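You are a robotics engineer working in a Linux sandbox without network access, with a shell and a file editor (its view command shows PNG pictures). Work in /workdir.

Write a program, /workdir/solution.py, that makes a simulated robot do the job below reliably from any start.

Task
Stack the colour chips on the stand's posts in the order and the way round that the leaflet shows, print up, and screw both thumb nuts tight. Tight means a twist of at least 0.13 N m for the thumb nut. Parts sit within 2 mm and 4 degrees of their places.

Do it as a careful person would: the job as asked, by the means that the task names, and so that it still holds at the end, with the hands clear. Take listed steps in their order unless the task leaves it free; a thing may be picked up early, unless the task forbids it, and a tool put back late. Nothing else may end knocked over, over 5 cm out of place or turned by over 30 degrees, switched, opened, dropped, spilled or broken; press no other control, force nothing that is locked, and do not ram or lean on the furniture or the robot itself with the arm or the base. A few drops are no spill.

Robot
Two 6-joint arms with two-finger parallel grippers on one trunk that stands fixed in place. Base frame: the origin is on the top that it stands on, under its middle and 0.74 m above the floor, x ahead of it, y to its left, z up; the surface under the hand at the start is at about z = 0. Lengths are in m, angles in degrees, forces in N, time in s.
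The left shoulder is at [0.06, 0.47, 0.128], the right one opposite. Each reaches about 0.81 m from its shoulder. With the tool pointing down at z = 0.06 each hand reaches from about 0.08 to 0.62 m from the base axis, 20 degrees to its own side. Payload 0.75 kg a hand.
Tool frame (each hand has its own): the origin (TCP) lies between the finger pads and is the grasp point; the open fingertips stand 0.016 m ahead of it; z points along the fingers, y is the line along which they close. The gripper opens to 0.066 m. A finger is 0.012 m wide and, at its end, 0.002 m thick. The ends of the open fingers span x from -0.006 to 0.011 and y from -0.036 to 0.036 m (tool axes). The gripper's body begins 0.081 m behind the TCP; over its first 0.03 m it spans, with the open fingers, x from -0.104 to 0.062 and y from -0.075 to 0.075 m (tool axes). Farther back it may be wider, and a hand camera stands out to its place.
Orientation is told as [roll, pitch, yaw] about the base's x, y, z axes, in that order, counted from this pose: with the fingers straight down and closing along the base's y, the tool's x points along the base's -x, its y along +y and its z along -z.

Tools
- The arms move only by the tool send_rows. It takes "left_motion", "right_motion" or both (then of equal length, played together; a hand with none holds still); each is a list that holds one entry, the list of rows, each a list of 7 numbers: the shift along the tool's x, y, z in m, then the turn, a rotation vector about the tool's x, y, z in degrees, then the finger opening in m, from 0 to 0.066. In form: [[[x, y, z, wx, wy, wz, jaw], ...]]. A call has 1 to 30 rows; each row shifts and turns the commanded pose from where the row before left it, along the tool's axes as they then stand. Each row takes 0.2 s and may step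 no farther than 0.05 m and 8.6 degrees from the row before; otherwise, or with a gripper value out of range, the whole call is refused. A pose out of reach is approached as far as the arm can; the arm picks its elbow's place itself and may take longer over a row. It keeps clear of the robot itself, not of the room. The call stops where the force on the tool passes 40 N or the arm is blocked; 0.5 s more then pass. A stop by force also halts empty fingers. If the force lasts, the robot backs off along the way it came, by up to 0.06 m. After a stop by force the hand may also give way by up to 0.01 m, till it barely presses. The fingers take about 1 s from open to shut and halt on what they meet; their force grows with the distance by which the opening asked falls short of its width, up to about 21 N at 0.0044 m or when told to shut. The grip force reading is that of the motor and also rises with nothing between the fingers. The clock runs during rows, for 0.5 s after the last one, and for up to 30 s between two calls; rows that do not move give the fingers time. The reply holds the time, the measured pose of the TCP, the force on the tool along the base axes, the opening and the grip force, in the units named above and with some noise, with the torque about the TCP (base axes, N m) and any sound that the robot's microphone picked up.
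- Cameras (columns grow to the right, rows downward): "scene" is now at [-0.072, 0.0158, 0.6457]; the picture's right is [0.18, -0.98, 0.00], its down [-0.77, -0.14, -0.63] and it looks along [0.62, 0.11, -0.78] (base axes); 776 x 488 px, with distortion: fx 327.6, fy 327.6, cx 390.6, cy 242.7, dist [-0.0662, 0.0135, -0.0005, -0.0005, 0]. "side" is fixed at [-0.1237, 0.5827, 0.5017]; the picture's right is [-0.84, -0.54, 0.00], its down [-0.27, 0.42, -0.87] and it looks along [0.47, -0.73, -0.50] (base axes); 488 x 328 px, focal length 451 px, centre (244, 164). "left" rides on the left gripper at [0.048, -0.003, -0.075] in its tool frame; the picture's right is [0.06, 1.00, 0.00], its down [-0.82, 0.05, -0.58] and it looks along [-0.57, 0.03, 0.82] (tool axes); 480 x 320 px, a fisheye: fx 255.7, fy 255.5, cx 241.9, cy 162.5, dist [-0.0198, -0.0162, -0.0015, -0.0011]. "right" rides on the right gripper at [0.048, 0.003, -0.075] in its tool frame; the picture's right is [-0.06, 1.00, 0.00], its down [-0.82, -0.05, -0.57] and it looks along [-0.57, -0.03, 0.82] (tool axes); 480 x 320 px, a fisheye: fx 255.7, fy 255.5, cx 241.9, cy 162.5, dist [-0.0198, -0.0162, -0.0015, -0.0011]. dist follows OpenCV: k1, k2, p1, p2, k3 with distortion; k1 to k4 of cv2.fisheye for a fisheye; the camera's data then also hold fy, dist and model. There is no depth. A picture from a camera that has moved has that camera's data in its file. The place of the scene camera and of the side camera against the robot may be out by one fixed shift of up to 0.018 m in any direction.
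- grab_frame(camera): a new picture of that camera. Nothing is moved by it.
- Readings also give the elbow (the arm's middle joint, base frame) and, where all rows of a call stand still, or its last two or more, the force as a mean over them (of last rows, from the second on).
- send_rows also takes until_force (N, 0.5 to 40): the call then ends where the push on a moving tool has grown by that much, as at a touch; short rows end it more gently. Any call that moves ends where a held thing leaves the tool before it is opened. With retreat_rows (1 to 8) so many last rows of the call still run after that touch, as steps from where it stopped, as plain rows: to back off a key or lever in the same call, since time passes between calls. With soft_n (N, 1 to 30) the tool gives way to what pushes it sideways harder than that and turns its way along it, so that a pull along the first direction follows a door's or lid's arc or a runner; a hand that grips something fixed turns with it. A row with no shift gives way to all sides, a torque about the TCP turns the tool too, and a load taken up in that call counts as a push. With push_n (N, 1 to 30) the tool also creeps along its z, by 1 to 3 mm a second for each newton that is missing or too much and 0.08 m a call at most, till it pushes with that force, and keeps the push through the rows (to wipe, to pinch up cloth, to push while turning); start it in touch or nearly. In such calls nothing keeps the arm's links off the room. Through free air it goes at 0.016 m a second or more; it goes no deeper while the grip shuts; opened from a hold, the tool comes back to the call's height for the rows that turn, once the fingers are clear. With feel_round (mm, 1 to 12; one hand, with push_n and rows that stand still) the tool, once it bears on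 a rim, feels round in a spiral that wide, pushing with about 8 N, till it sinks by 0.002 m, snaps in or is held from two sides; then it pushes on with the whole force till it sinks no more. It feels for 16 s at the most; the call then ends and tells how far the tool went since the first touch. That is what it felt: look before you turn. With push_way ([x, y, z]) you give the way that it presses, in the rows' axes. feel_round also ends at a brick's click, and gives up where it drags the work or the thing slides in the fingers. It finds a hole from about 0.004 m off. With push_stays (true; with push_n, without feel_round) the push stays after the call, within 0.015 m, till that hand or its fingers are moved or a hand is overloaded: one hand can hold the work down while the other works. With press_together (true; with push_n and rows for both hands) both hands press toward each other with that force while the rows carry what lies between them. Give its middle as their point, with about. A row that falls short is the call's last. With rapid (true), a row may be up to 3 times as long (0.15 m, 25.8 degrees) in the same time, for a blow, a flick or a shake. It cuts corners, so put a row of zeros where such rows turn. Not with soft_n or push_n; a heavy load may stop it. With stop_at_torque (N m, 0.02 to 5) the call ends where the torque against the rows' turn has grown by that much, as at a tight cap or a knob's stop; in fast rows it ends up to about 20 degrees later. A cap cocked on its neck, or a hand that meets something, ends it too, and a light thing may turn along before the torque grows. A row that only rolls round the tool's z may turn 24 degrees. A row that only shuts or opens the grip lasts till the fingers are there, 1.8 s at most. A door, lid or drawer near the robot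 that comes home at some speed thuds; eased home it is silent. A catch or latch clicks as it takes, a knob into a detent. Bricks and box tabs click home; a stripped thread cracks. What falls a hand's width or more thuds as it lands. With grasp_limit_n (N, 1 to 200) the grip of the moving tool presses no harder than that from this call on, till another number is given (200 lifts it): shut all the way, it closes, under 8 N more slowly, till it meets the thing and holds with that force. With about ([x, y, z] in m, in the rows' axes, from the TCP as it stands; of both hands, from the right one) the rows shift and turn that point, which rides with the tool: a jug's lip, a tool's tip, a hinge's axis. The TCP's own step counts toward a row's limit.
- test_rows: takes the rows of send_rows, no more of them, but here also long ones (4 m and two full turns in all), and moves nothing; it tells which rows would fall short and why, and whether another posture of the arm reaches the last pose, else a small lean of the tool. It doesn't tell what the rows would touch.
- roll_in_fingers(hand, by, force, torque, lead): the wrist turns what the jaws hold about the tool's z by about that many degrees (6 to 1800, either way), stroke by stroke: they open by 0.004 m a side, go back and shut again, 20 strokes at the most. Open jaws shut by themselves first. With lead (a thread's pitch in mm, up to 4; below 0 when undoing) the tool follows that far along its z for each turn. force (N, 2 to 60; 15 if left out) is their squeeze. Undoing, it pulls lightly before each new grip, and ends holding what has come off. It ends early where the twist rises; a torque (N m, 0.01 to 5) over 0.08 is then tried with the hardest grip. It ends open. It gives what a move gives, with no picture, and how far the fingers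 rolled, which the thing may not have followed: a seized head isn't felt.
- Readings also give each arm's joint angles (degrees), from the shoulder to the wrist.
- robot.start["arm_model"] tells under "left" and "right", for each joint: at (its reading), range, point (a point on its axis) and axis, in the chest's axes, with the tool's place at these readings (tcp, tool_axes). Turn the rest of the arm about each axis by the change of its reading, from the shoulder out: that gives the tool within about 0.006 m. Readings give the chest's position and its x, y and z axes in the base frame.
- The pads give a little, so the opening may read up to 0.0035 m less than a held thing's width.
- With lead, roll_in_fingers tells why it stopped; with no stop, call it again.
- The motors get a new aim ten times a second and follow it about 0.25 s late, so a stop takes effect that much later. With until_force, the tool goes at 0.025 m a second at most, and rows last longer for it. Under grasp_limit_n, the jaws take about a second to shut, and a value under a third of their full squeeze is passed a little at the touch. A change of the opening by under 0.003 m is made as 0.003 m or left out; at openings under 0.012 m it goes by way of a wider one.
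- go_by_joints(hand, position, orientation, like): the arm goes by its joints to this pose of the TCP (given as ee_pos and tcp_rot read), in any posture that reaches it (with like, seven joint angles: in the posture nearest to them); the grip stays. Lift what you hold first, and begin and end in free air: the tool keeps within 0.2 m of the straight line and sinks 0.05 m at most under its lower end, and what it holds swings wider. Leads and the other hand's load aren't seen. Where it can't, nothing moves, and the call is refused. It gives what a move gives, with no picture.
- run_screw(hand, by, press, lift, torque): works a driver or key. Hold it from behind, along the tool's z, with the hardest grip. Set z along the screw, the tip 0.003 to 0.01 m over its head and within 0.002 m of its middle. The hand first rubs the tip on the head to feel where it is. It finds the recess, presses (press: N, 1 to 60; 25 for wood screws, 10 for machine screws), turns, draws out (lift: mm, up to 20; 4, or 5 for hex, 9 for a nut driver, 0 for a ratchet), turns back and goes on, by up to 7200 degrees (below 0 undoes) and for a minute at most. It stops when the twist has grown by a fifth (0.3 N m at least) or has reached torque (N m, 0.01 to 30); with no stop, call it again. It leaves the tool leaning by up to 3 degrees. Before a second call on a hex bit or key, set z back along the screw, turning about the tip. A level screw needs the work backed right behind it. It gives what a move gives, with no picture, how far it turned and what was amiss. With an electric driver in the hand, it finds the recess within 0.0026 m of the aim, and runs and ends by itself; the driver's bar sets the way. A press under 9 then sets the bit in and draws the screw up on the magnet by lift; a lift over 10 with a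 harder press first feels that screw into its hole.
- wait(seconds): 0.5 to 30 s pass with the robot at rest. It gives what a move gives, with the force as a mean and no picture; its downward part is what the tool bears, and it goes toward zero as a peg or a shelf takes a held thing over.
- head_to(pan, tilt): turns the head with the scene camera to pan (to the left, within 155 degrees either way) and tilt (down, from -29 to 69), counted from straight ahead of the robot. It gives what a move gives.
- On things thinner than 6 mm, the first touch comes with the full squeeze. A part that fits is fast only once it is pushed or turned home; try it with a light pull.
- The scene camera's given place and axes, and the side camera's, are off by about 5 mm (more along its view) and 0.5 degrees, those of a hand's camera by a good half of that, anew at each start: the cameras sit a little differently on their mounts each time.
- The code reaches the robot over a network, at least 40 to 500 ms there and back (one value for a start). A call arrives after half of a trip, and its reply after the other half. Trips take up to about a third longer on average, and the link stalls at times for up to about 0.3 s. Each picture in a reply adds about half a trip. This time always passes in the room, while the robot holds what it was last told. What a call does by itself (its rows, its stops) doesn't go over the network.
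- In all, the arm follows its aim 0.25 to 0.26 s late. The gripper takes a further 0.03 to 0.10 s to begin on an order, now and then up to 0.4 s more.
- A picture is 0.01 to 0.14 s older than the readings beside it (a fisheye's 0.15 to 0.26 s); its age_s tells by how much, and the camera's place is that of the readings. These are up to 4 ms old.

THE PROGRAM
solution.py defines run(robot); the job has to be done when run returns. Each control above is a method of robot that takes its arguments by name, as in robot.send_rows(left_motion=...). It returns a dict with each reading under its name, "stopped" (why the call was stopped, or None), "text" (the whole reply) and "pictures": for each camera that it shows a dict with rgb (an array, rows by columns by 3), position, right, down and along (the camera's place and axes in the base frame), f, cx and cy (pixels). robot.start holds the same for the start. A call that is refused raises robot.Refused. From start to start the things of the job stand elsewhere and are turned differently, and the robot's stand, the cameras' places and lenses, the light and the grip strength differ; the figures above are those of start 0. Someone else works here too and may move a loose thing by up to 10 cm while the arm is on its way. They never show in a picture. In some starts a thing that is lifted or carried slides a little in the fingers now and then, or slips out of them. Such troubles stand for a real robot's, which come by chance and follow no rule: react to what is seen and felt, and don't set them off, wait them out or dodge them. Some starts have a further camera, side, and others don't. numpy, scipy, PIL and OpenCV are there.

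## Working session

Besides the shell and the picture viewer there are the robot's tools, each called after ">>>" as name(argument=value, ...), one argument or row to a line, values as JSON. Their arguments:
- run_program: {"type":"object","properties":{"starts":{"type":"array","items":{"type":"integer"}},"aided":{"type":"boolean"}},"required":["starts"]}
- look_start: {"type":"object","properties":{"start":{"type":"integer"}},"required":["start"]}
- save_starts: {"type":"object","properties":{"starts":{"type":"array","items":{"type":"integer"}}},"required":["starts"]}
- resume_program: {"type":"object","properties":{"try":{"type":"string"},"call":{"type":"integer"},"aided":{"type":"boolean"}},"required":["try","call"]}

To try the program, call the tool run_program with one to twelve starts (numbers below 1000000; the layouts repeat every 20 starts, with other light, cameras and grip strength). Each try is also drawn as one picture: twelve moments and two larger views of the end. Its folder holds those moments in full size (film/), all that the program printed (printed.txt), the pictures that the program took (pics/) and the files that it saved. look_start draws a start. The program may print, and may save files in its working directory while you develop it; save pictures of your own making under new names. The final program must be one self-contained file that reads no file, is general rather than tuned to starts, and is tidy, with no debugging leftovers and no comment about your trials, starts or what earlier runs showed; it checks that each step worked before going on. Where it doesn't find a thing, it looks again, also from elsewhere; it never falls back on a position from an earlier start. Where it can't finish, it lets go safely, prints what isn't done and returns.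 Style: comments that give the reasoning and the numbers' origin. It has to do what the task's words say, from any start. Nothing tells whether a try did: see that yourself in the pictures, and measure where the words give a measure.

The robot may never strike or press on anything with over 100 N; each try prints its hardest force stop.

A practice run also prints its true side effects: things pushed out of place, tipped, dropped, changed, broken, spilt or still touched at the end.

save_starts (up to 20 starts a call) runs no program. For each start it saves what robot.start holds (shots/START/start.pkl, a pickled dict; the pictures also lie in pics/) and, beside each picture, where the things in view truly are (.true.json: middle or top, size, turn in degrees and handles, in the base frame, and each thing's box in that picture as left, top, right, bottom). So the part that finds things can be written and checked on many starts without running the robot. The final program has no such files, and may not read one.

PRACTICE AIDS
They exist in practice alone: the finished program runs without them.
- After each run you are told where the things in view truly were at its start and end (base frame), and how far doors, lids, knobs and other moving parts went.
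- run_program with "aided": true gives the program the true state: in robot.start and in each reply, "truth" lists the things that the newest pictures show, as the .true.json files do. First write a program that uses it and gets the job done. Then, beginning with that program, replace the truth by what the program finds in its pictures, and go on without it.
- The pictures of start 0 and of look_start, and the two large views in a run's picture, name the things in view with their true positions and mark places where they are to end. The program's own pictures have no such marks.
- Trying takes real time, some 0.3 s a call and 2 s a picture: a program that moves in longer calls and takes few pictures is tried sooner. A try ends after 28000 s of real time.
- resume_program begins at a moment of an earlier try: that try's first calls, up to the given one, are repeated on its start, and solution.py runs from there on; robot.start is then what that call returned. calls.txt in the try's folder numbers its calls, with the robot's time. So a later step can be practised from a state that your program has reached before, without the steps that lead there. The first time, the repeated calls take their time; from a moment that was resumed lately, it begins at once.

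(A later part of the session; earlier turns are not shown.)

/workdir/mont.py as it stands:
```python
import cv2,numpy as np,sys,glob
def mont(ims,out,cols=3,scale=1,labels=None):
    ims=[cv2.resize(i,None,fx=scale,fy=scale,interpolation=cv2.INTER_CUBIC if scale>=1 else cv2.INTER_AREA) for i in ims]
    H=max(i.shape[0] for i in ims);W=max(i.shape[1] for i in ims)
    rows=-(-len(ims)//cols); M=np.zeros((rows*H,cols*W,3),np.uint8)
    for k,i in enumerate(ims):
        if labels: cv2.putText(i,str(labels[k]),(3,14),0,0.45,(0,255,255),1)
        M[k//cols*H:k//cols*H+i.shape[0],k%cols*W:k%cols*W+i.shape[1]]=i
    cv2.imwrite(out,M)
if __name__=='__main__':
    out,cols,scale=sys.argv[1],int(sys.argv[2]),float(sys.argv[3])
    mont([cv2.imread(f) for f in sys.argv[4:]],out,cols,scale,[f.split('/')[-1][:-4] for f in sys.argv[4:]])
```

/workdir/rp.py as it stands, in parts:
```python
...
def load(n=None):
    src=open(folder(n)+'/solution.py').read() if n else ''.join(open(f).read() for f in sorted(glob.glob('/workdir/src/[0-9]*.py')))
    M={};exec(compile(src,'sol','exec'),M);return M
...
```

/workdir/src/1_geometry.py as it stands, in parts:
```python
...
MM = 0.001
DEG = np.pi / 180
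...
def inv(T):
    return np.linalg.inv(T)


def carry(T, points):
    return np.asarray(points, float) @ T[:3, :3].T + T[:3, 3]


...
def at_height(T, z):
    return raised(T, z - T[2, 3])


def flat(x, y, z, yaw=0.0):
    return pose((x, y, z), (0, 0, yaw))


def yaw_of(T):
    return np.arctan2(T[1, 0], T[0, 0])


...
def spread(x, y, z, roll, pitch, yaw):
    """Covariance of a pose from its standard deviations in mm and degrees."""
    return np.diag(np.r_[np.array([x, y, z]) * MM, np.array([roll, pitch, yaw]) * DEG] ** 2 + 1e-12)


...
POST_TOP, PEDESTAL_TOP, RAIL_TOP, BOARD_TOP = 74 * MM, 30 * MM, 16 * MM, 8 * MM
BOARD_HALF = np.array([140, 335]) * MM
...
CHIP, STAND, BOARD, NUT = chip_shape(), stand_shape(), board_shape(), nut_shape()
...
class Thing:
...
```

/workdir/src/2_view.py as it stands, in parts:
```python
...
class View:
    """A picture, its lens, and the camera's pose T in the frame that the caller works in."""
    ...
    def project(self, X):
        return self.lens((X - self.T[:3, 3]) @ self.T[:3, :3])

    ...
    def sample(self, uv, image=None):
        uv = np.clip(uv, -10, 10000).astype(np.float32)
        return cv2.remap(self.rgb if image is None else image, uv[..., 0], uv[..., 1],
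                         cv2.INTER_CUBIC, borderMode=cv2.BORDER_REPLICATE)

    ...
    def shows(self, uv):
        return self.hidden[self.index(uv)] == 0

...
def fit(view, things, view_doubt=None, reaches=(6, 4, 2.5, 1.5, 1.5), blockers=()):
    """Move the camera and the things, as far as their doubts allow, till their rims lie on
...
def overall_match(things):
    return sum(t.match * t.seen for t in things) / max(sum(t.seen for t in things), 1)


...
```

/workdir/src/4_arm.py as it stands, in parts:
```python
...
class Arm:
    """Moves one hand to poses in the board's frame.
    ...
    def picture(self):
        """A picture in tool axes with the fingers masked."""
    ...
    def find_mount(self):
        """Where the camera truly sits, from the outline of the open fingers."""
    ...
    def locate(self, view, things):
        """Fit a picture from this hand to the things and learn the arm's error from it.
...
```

View /workdir/v/a.png

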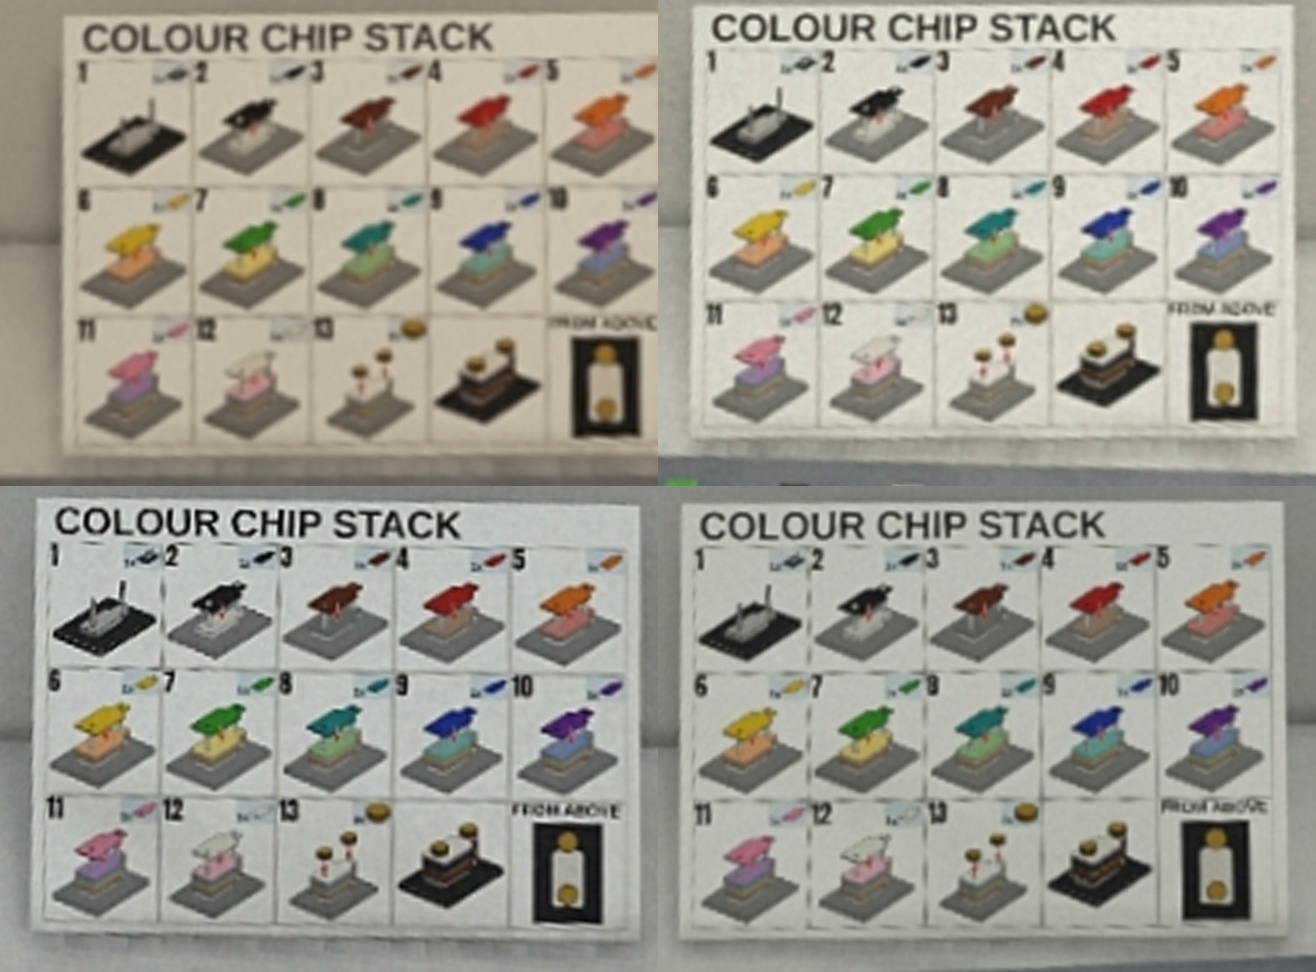

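```bash
cd /workdir; cat > src/3_find.py <<'E'


# ---------------------------------------------------------------- finding things anywhere

class Plan:
    """A picture resampled onto the x-y plane of the pose T, where shapes have their true size."""

    def __init__(self, view, T, half, pixel=2 * MM):
        self.T, self.pixel = T, pixel
        x, y = np.meshgrid(*(np.arange(-h, h, pixel) for h in half))
        self.xy = np.dstack([x, y])
        self.points = carry(T, np.dstack([x, y, 0 * x]))
        uv = view.project(self.points)
        self.rgb, self.shown = np.maximum(view.sample(uv), 0), view.shows(uv)

    def stencil(self, polygon, yaw, radius):
        """A polygon (mm) drawn about the middle of a square image."""
        n = int(radius * MM / self.pixel) + 1
        corners = np.array(polygon) @ flat(0, 0, 0, yaw)[:2, :2].T * MM / self.pixel + n
        image = np.zeros((2 * n + 1,) * 2, np.uint8)
        cv2.fillPoly(image, [(corners * 16).round().astype(np.int32)], 1, shift=4)
        return image

    def search(self, likeness, outline, yaws, band=8):
        """The best poses of an outline (mm) that has likeness 1 inside and 0 in a band round it,
        one for each yaw, as (score, pose), the best first. What is hidden counts for nothing."""
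        image = np.where(self.shown, likeness - 0.5, 0).astype(np.float32)
        radius = np.linalg.norm(outline, axis=1).max() + band
        brush = cv2.getStructuringElement(cv2.MORPH_ELLIPSE, (2 * int(band * MM / self.pixel) + 1,) * 2)
        found = []
        for yaw in yaws:
            inside = self.stencil(outline, yaw, radius)
            around = cv2.dilate(inside, brush) - inside
            score = cv2.filter2D(image, -1, inside / inside.sum() - around / around.sum(),
                                 borderType=cv2.BORDER_CONSTANT)
            best = np.unravel_index(np.argmax(score), score.shape)
            found.append((score[best], self.T @ flat(*self.xy[best], 0, yaw)))
        return sorted(found, key=lambda item: -item[0])


def rectangle(x, y):
    return [(-x, -y), (x, -y), (x, y), (-x, y)]


def find_board(view):
    """The board's pose in the base frame, from the scene camera: a dark plate on a light table."""
    plan = Plan(view, flat(0.35, 0, BOARD_TOP), (0.4, 0.75), 4 * MM)
    grey = plan.rgb.min(axis=2)
    dark = grey < 0.65 * np.percentile(grey[plan.shown], 70)
    score, T = plan.search(dark, rectangle(*BOARD_HALF / MM), np.arange(-40, 41, 2) * DEG, 16)[0]
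    board = Thing("board", BOARD, at_height(T, 0), spread(10, 10, 0, 0, 0, 2))
    fit(view, [board], SCENE_DOUBT, (5, 4, 3, 2, 1.5, 1.5))
    return board.T if score > 0.5 and board.match > 0.4 else None


SCENE_DOUBT = spread(12, 12, 12, 0.7, 0.7, 0.7)
E
cat > sv.py <<'E'
from rp import *
from mont import mont
import json,os
M=load();globals().update(M)
def shots():
    for d in sorted(glob.glob('shots/*'),key=lambda d:int(d[6:])):
        st=pickle.load(open(d+'/start.pkl','rb'))
        tr=[]
        for f in sorted(glob.glob(d+'/pics/*.true.json')):
            for t in json.load(open(f))['things']:
                if not any(t['name']==u['name'] and t['centre']==u['centre'] for u in tr): tr.append(t)
        yield int(d[6:]),st,tr
def u8(x): return (255*(np.clip(x,0,255)/255)**.7).astype(np.uint8)[...,::-1].copy()
E
python3 - <<'E'
from sv import *
import time
ims=[]
for n,st,tr in shots():
    v=View(st['pictures']['scene']);t=time.time();B=find_board(v)
    c=[t for t in tr if t['name']=='kit board'][0]['centre']
    print(n,None if B is None else np.r_[(B[:2,3]-c[:2])/MM,yaw_of(B)/DEG],'%.1f'%(time.time()-t),st['right_ee_pos'],st['right_tcp_rot'],st['left_ee_pos'],v.told[:3,3]) if n<20 or B is None else 0
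    if B is None: continue
    v.T=inv(B)@v.T
    ims.append(u8(Plan(v,flat(-.013,0,.02),(.11,.08),1*MM).rgb))
mont(ims,'v/a.png',7,1)
E
```

```text
0 [0.98 4.75 0.03] 0.3 [0.2855, -0.0442, 0.2413] [-0.9, 0.5, 0.2] [0.358, 0.2144, 0.2226] [-0.07  0.02  0.65]
1 [0.96 2.86 0.14] 0.3 [0.2849, -0.0475, 0.2522] [-0.8, 0.5, 0.3] [0.2772, 0.2208, 0.3071] [-0.09 -0.    0.63]
2 [13.71 -0.28 -0.13] 0.3 [0.3237, -0.1392, 0.2221] [-0.7, 0.6, 0.3] [0.3311, 0.121, 0.2219] [-0.07  0.01  0.65]
3 [10.65 -7.64 -0.25] 0.3 [0.3417, -0.0865, 0.2209] [-0.7, 0.7, 0.2] [0.2996, 0.1882, 0.297] [-0.09 -0.01  0.63]
4 [ 1.06 -3.73  0.1 ] 0.3 [0.2755, -0.0852, 0.2653] [-0.8, 0.5, 0.2] [0.3208, 0.146, 0.2223] [-0.07 -0.    0.64]
5 [ 6.19 -1.8  -0.34] 0.3 [0.3192, -0.1497, 0.2223] [-0.7, 0.6, 0.2] [0.3374, 0.1009, 0.2211] [-0.08 -0.02  0.63]
6 [-5.3  -2.81 -0.49] 0.3 [0.3408, -0.2415, 0.2541] [-0.5, 0.6, 0.2] [0.3399, 0.0931, 0.2214] [-0.08 -0.02  0.64]
7 [-0.23 -8.47  0.05] 0.3 [0.3463, -0.0679, 0.2207] [-0.8, 0.7, 0.2] [0.3076, 0.1737, 0.2662] [-0.1  -0.02  0.62]
8 [2.35 8.43 0.28] 0.3 [0.287, -0.0349, 0.2641] [-0.9, 0.5, 0.3] [0.3468, 0.2326, 0.2509] [-0.09 -0.    0.63]
9 [-3.98  2.02 -0.01] 0.3 [0.3413, -0.0872, 0.2207] [-0.7, 0.5, 0.3] [0.3522, 0.2252, 0.2484] [-0.07  0.    0.64]
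10 [ 0.39 -4.02 -0.37] 0.3 [0.3361, -0.105, 0.2217] [-0.7, 0.5, 0.3] [0.3647, 0.2029, 0.2223] [-0.08 -0.    0.63]
11 [ -3.12 -20.16  -0.73] 0.3 [0.314, -0.1611, 0.2568] [-0.7, 0.6, 0.2] [0.34, 0.0934, 0.2211] [-0.09 -0.01  0.63]
12 [15.65 -6.16  0.58] 0.3 [0.3146, -0.1584, 0.2215] [-0.8, 0.6, 0.3] [0.3264, 0.1317, 0.2219] [-0.08 -0.03  0.64]
13 [ 4.85  1.57 -0.07] 0.3 [0.283, -0.0557, 0.263] [-0.9, 0.5, 0.3] [0.3869, 0.2745, 0.2225] [-0.08 -0.02  0.64]
14 [ 0.43 -4.61  0.02] 0.3 [0.3149, -0.1591, 0.2227] [-0.7, 0.5, 0.3] [0.3262, 0.135, 0.2645] [-0.08 -0.02  0.63]
15 [ 3.09 -1.15 -0.38] 0.3 [0.2988, -0.188, 0.259] [-0.6, 0.5, 0.3] [0.2763, 0.0831, 0.2721] [-0.09 -0.02  0.63]
16 [  4.01 -11.22  -0.32] 0.3 [0.3505, -0.0442, 0.2209] [-0.9, 0.5, 0.1] [0.2875, 0.2063, 0.2858] [-0.08 -0.03  0.64]
17 [-2.94 -6.57  0.11] 0.3 [0.2787, -0.0736, 0.2624] [-0.8, 0.5, 0.3] [0.2969, 0.1921, 0.2662] [-0.08 -0.02  0.64]
18 [10.17 -4.17  0.38] 0.3 [0.2838, -0.051, 0.2553] [-0.7, 0.4, 0.2] [0.3539, 0.2217, 0.2431] [-0.08  0.    0.64]
19 [ 5.71 -9.39 -0.11] 0.3 [0.3659, -0.1992, 0.2223] [-0.6, 0.7, 0.3] [0.2737, 0.0912, 0.2813] [-0.09 -0.05  0.64]
```

View /workdir/v/a.png

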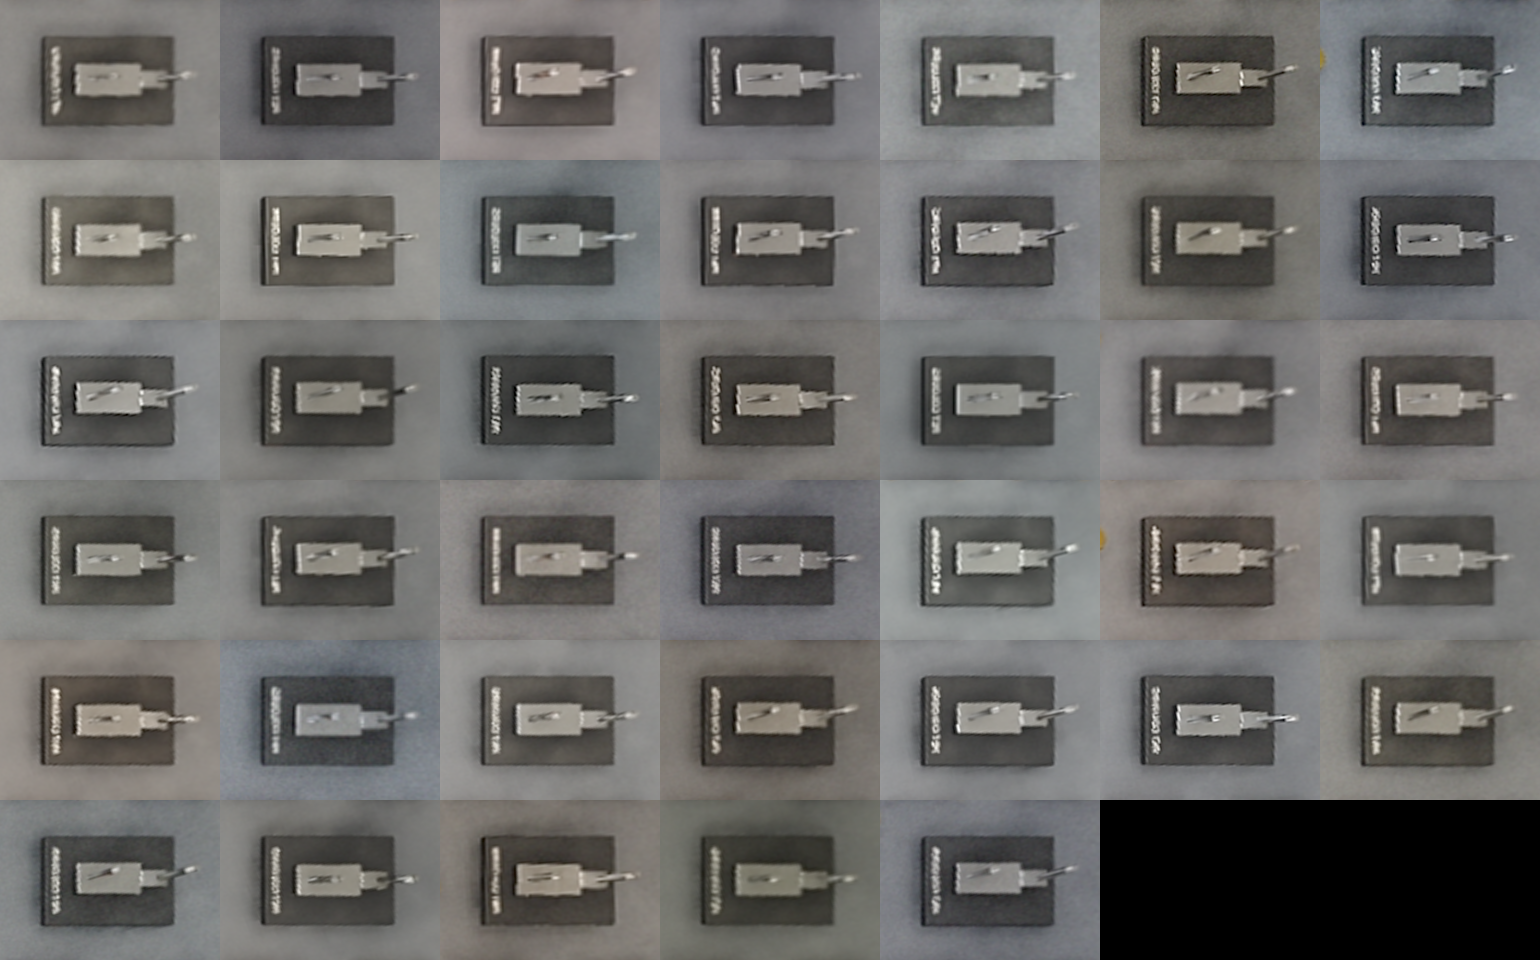

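```bash
cd /workdir; cat > t5.py <<'E'
from sv import *
class Fake:
    def __init__(s,st): s.start=st
    def grab_frame(s,camera): return s.start
PTS=np.array([(x,y,0) for x in range(-42,20,5) for y in (-15,-10,10,15)])*MM
out=[]
for n,st,tr in shots():
    c=[t for t in tr if t['name']=='kit board'][0]['centre'];Bt=inv(flat(*c[:2],0))
    v=View(st['pictures']['scene']);B=find_board(v);v.T=inv(B)@v.T;views={'scene':v}
    board=Thing('board',BOARD,np.eye(4));stand=Thing('stand',STAND,flat(-.013,0,0))
    chips={t['name'][:-5]:Thing('',CHIP,Bt@flat(*t['centre'][:2],.0192)) for t in tr if t['name'].endswith(' chip')}
    for h in('left','right'):
        a=Arm(Fake(st),h);a.base=inv(B);m=a.find_mount();w=a.picture();th=[board,stand,*chips.values()];ok=a.locate(w,th)
        if not(ok and m) or overall_match(th)<.6: print(n,h,m,ok,overall_match(th))
        if ok: views[h]=w
    out.append((n,views,chips,[(carry(Bt,t['centre']),t['tilt']) for t in tr if 'nut' in t['name']]))
for o in out:
    for w in o[1].values(): w.rgb=w.rgb.astype(np.uint8)
pickle.dump([(n,{k:w.__dict__ for k,w in vs.items()},{k:c.T for k,c in ch.items()},nu) for n,vs,ch,nu in out],open('views.pkl','wb'))
E
python3 t5.py; cat >> sv.py <<'E'
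def views():
    for n,vs,ch,nu in pickle.load(open('views.pkl','rb')):
        o={}
        for k,d in vs.items():
            w=View.__new__(View);w.__dict__=d;w.rgb=w.rgb.astype(np.float32);o[k]=w
        yield n,o,ch,nu
        for w in o.values(): w.rgb=None
E
python3 - <<'E'
from sv import *
PTS=np.array([(x,y,0) for x in range(-42,20,5) for y in (-15,-10,10,15)])*MM
S={}
for n,vs,ch,nu in views():
    for k,w in vs.items():
        k='scene' if k=='scene' else 'hand'
        p=Plan(w,flat(0,0,.008),BOARD_HALF,5*MM);g=np.median(p.rgb[p.shown],axis=0)
        p=Plan(w,flat(-.18,0,0),(.03,.3),5*MM);wh=np.median(p.rgb[p.shown],axis=0)
        S.setdefault(('board',k),[]).append(g/wh);S.setdefault(('white',k),[]).append(wh/255)
        for c,X in [(c,carry(T,PTS)) for c,T in ch.items()]+[('nut',PTS*.15+x+(0,0,.007)) for x,t in nu]+[('rail',np.array([(-.106,y,.016) for y in (.149,.223,-.149,-.223)]*3))]:
            uv=w.project(X);uv=uv[w.shows(uv)]
            if len(uv)>.6*len(X): S.setdefault((c,k),[]).append(np.median(w.sample(uv[None])[0],axis=0)/wh)
for c in dict.fromkeys(c for c,k in S):
    print('%-7s'%c,*['%s %s %s |'%(np.median(S[c,k],0),np.min(S[c,k],0),np.max(S[c,k],0)) for k in('scene','hand')])
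E
```

```text
board   [0.47 0.47 0.5 ] [0.43 0.44 0.45] [0.52 0.52 0.54] | [nan nan nan] [nan nan nan] [nan nan nan] |
white   [0.77 0.74 0.69] [0.62 0.6  0.51] [0.91 0.88 0.82] | [nan nan nan] [nan nan nan] [nan nan nan] |
black   [0.17 0.16 0.16] [0.15 0.15 0.15] [0.19 0.18 0.18] | [nan nan nan] [nan nan nan] [nan nan nan] |
brown   [0.54 0.27 0.16] [0.51 0.23 0.14] [0.59 0.34 0.18] | [nan nan nan] [nan nan nan] [nan nan nan] |
red     [0.79 0.18 0.16] [0.72 0.16 0.15] [0.91 0.22 0.18] | [nan nan nan] [nan nan nan] [nan nan nan] |
orange  [1.07 0.6  0.14] [1.03 0.55 0.13] [1.13 0.64 0.19] | [nan nan nan] [nan nan nan] [nan nan nan] |
yellow  [1.07 0.95 0.15] [0.94 0.81 0.12] [1.14 1.02 0.2 ] | [nan nan nan] [nan nan nan] [nan nan nan] |
green   [0.32 0.71 0.23] [0.26 0.63 0.2 ] [0.38 0.76 0.28] | [nan nan nan] [nan nan nan] [nan nan nan] |
teal    [0.14 0.69 0.71] [0.12 0.64 0.66] [0.16 0.71 0.73] | [nan nan nan] [nan nan nan] [nan nan nan] |
blue    [0.19 0.33 0.84] [0.17 0.28 0.77] [0.24 0.39 0.94] | [nan nan nan] [nan nan nan] [nan nan nan] |
purple  [0.56 0.27 0.79] [0.53 0.23 0.76] [0.61 0.33 0.82] | [nan nan nan] [nan nan nan] [nan nan nan] |
pink    [1.08 0.7  0.86] [0.97 0.62 0.76] [1.12 0.74 0.92] | [nan nan nan] [nan nan nan] [nan nan nan] |
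cover   [1.1  1.12 1.14] [1.04 1.05 1.07] [1.17 1.2  1.24] | [nan nan nan] [nan nan nan] [nan nan nan] |
nut     [0.97 0.78 0.2 ] [0.65 0.5  0.1 ] [1.34 1.18 0.8 ] | [0.61 0.47 0.11] [0.53 0.4  0.09] [0.68 0.53 0.13] |
rail    [0.88 0.74 0.57] [0.82 0.69 0.52] [0.95 0.82 0.64] | [nan nan nan] [nan nan nan] [nan nan nan] |
numpy/_core/fromnumeric.py:3860: RuntimeWarning: Mean of empty slice.
  return _methods._mean(a, axis=axis, dtype=dtype,
numpy/_core/_methods.py:136: RuntimeWarning: invalid value encountered in divide
  ret = um.true_divide(
```

```bash
cd /workdir; python3 - <<'E'
from sv import *
PTS=np.array([(x,y,0) for x in range(-42,20,5) for y in (-15,-10,10,15)])*MM
S={};ims=[]
for n,vs,ch,nu in views():
    for k,w in vs.items():
        k='scene' if k=='scene' else 'hand'
        p=Plan(w,flat(0,0,.008),BOARD_HALF,5*MM);wh=np.median(p.rgb[p.shown],axis=0)/(.47,.47,.5)
        for c,X in [(c,carry(T,PTS)) for c,T in ch.items()]+[('nut',PTS*.15+x+(0,0,.007)) for x,t in nu]+[('rail',np.array([(-.106,y,.016) for y in (.149,.223,-.149,-.223)]*3))]:
            uv=w.project(X);uv=uv[w.shows(uv)]
            if len(uv)>.6*len(X):
                col=np.median(w.sample(uv[None])[0],axis=0)/wh;S.setdefault((c,k),[]).append(col)
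                if c in('black','brown','red','blue','teal','green') and col.min()>.33: ims.append(u8(w.rgb))
for c in dict.fromkeys(c for c,k in S):
    print('%-7s'%c,*['%s %s %s |'%(np.median(S[c,k],0),np.min(S[c,k],0),np.max(S[c,k],0)) for k in('scene','hand')])
print(len(ims));
if ims: mont(ims[:6],'v/a.png',3,1)
E
```

```text
black   [0.17 0.16 0.16] [0.15 0.14 0.15] [0.19 0.18 0.19] | [0.17 0.16 0.17] [0.12 0.12 0.12] [0.24 0.22 0.21] |
brown   [0.55 0.27 0.16] [0.51 0.24 0.15] [0.57 0.31 0.17] | [0.55 0.3  0.18] [0.49 0.25 0.15] [0.62 0.43 0.36] |
red     [0.8  0.18 0.17] [0.71 0.17 0.16] [0.85 0.2  0.18] | [0.8  0.18 0.16] [0.7  0.16 0.14] [0.87 0.23 0.21] |
orange  [1.08 0.6  0.14] [0.92 0.51 0.12] [1.22 0.64 0.19] | [1.06 0.59 0.16] [0.83 0.5  0.11] [1.21 0.68 0.44] |
yellow  [1.06 0.93 0.15] [0.94 0.82 0.13] [1.17 1.01 0.19] | [1.03 0.91 0.16] [0.84 0.82 0.13] [1.13 1.   0.35] |
green   [0.33 0.7  0.23] [0.28 0.59 0.2 ] [0.36 0.78 0.27] | [0.33 0.69 0.23] [0.22 0.5  0.18] [0.4  0.79 0.31] |
teal    [0.14 0.68 0.72] [0.11 0.62 0.65] [0.16 0.74 0.79] | [0.24 0.71 0.75] [0.12 0.62 0.65] [0.53 0.87 0.93] |
blue    [0.19 0.32 0.85] [0.18 0.29 0.79] [0.22 0.37 0.94] | [0.2  0.34 0.83] [0.17 0.3  0.75] [0.25 0.38 0.93] |
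purple  [0.57 0.27 0.79] [0.54 0.24 0.75] [0.59 0.31 0.87] | [0.58 0.3  0.79] [0.52 0.27 0.73] [0.63 0.45 0.86] |
pink    [1.07 0.69 0.88] [0.93 0.62 0.78] [1.22 0.75 0.97] | [1.05 0.72 0.89] [0.84 0.62 0.77] [1.21 0.81 1.  ] |
cover   [1.11 1.11 1.15] [0.95 0.97 1.03] [1.23 1.23 1.33] | [1.06 1.04 1.09] [0.83 0.86 0.92] [1.19 1.17 1.24] |
nut     [0.97 0.77 0.2 ] [0.62 0.48 0.1 ] [1.37 1.18 0.76] | [0.56 0.43 0.1 ] [0.47 0.35 0.08] [0.65 0.51 0.12] |
rail    [0.89 0.74 0.57] [0.83 0.68 0.52] [0.96 0.8  0.64] | [0.87 0.72 0.54] [0.78 0.63 0.47] [0.92 0.78 0.63] |
11
```

```bash
cd /workdir; python3 - <<'E'
from sv import *
ims=[];c=[]
for f in sorted(glob.glob('runs/00[78]*/log.pkl')):
    D=pickle.load(open(f,'rb'))
    for i,(n,k,r) in enumerate(D['calls']):
        if n=='grab_frame' and k['camera']=='right':
            p=r['pictures']['right']
            for t in r['truth']:
                if 'nut' in t['name'] and 'box' in t:
                    d=np.array(t['centre'])-p['position'];ang=np.degrees(np.arctan2(np.hypot(*d[:2]),-d[2]))
                    if (ang>42 or t['tilt']>20) and i<40: c.append((np.linalg.norm(d)*(.5 if t['tilt']>20 else 1),ang,t,r))
                elif 'nut' in t['name']:
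                    d=np.array(t['centre'])-p['position'];ang=np.degrees(np.arctan2(np.hypot(*d[:2]),-d[2]))
                    if (ang>42 or t['tilt']>20) and (i<36 or i>len(D['calls'])-4): c.append((np.linalg.norm(d)*(.5 if t['tilt']>20 else 1),ang,t,r))
c.sort(key=lambda x:x[0]);lab=[]
for d,ang,t,r in c:
    v=View(fat(r)['pictures']['right']);uv=v.project(np.array(t['centre']))
    if not (30<uv[0]<450 and 25<uv[1]<290): continue
    ims.append(u8(cv2.getRectSubPix(v.rgb,(80,80),tuple(uv))));lab.append('%.0f t%d'%(ang,t['tilt']))
    if len(ims)==18: break
mont(ims,'v/a.png',6,3,lab)
E
```

```text
(no output)
```

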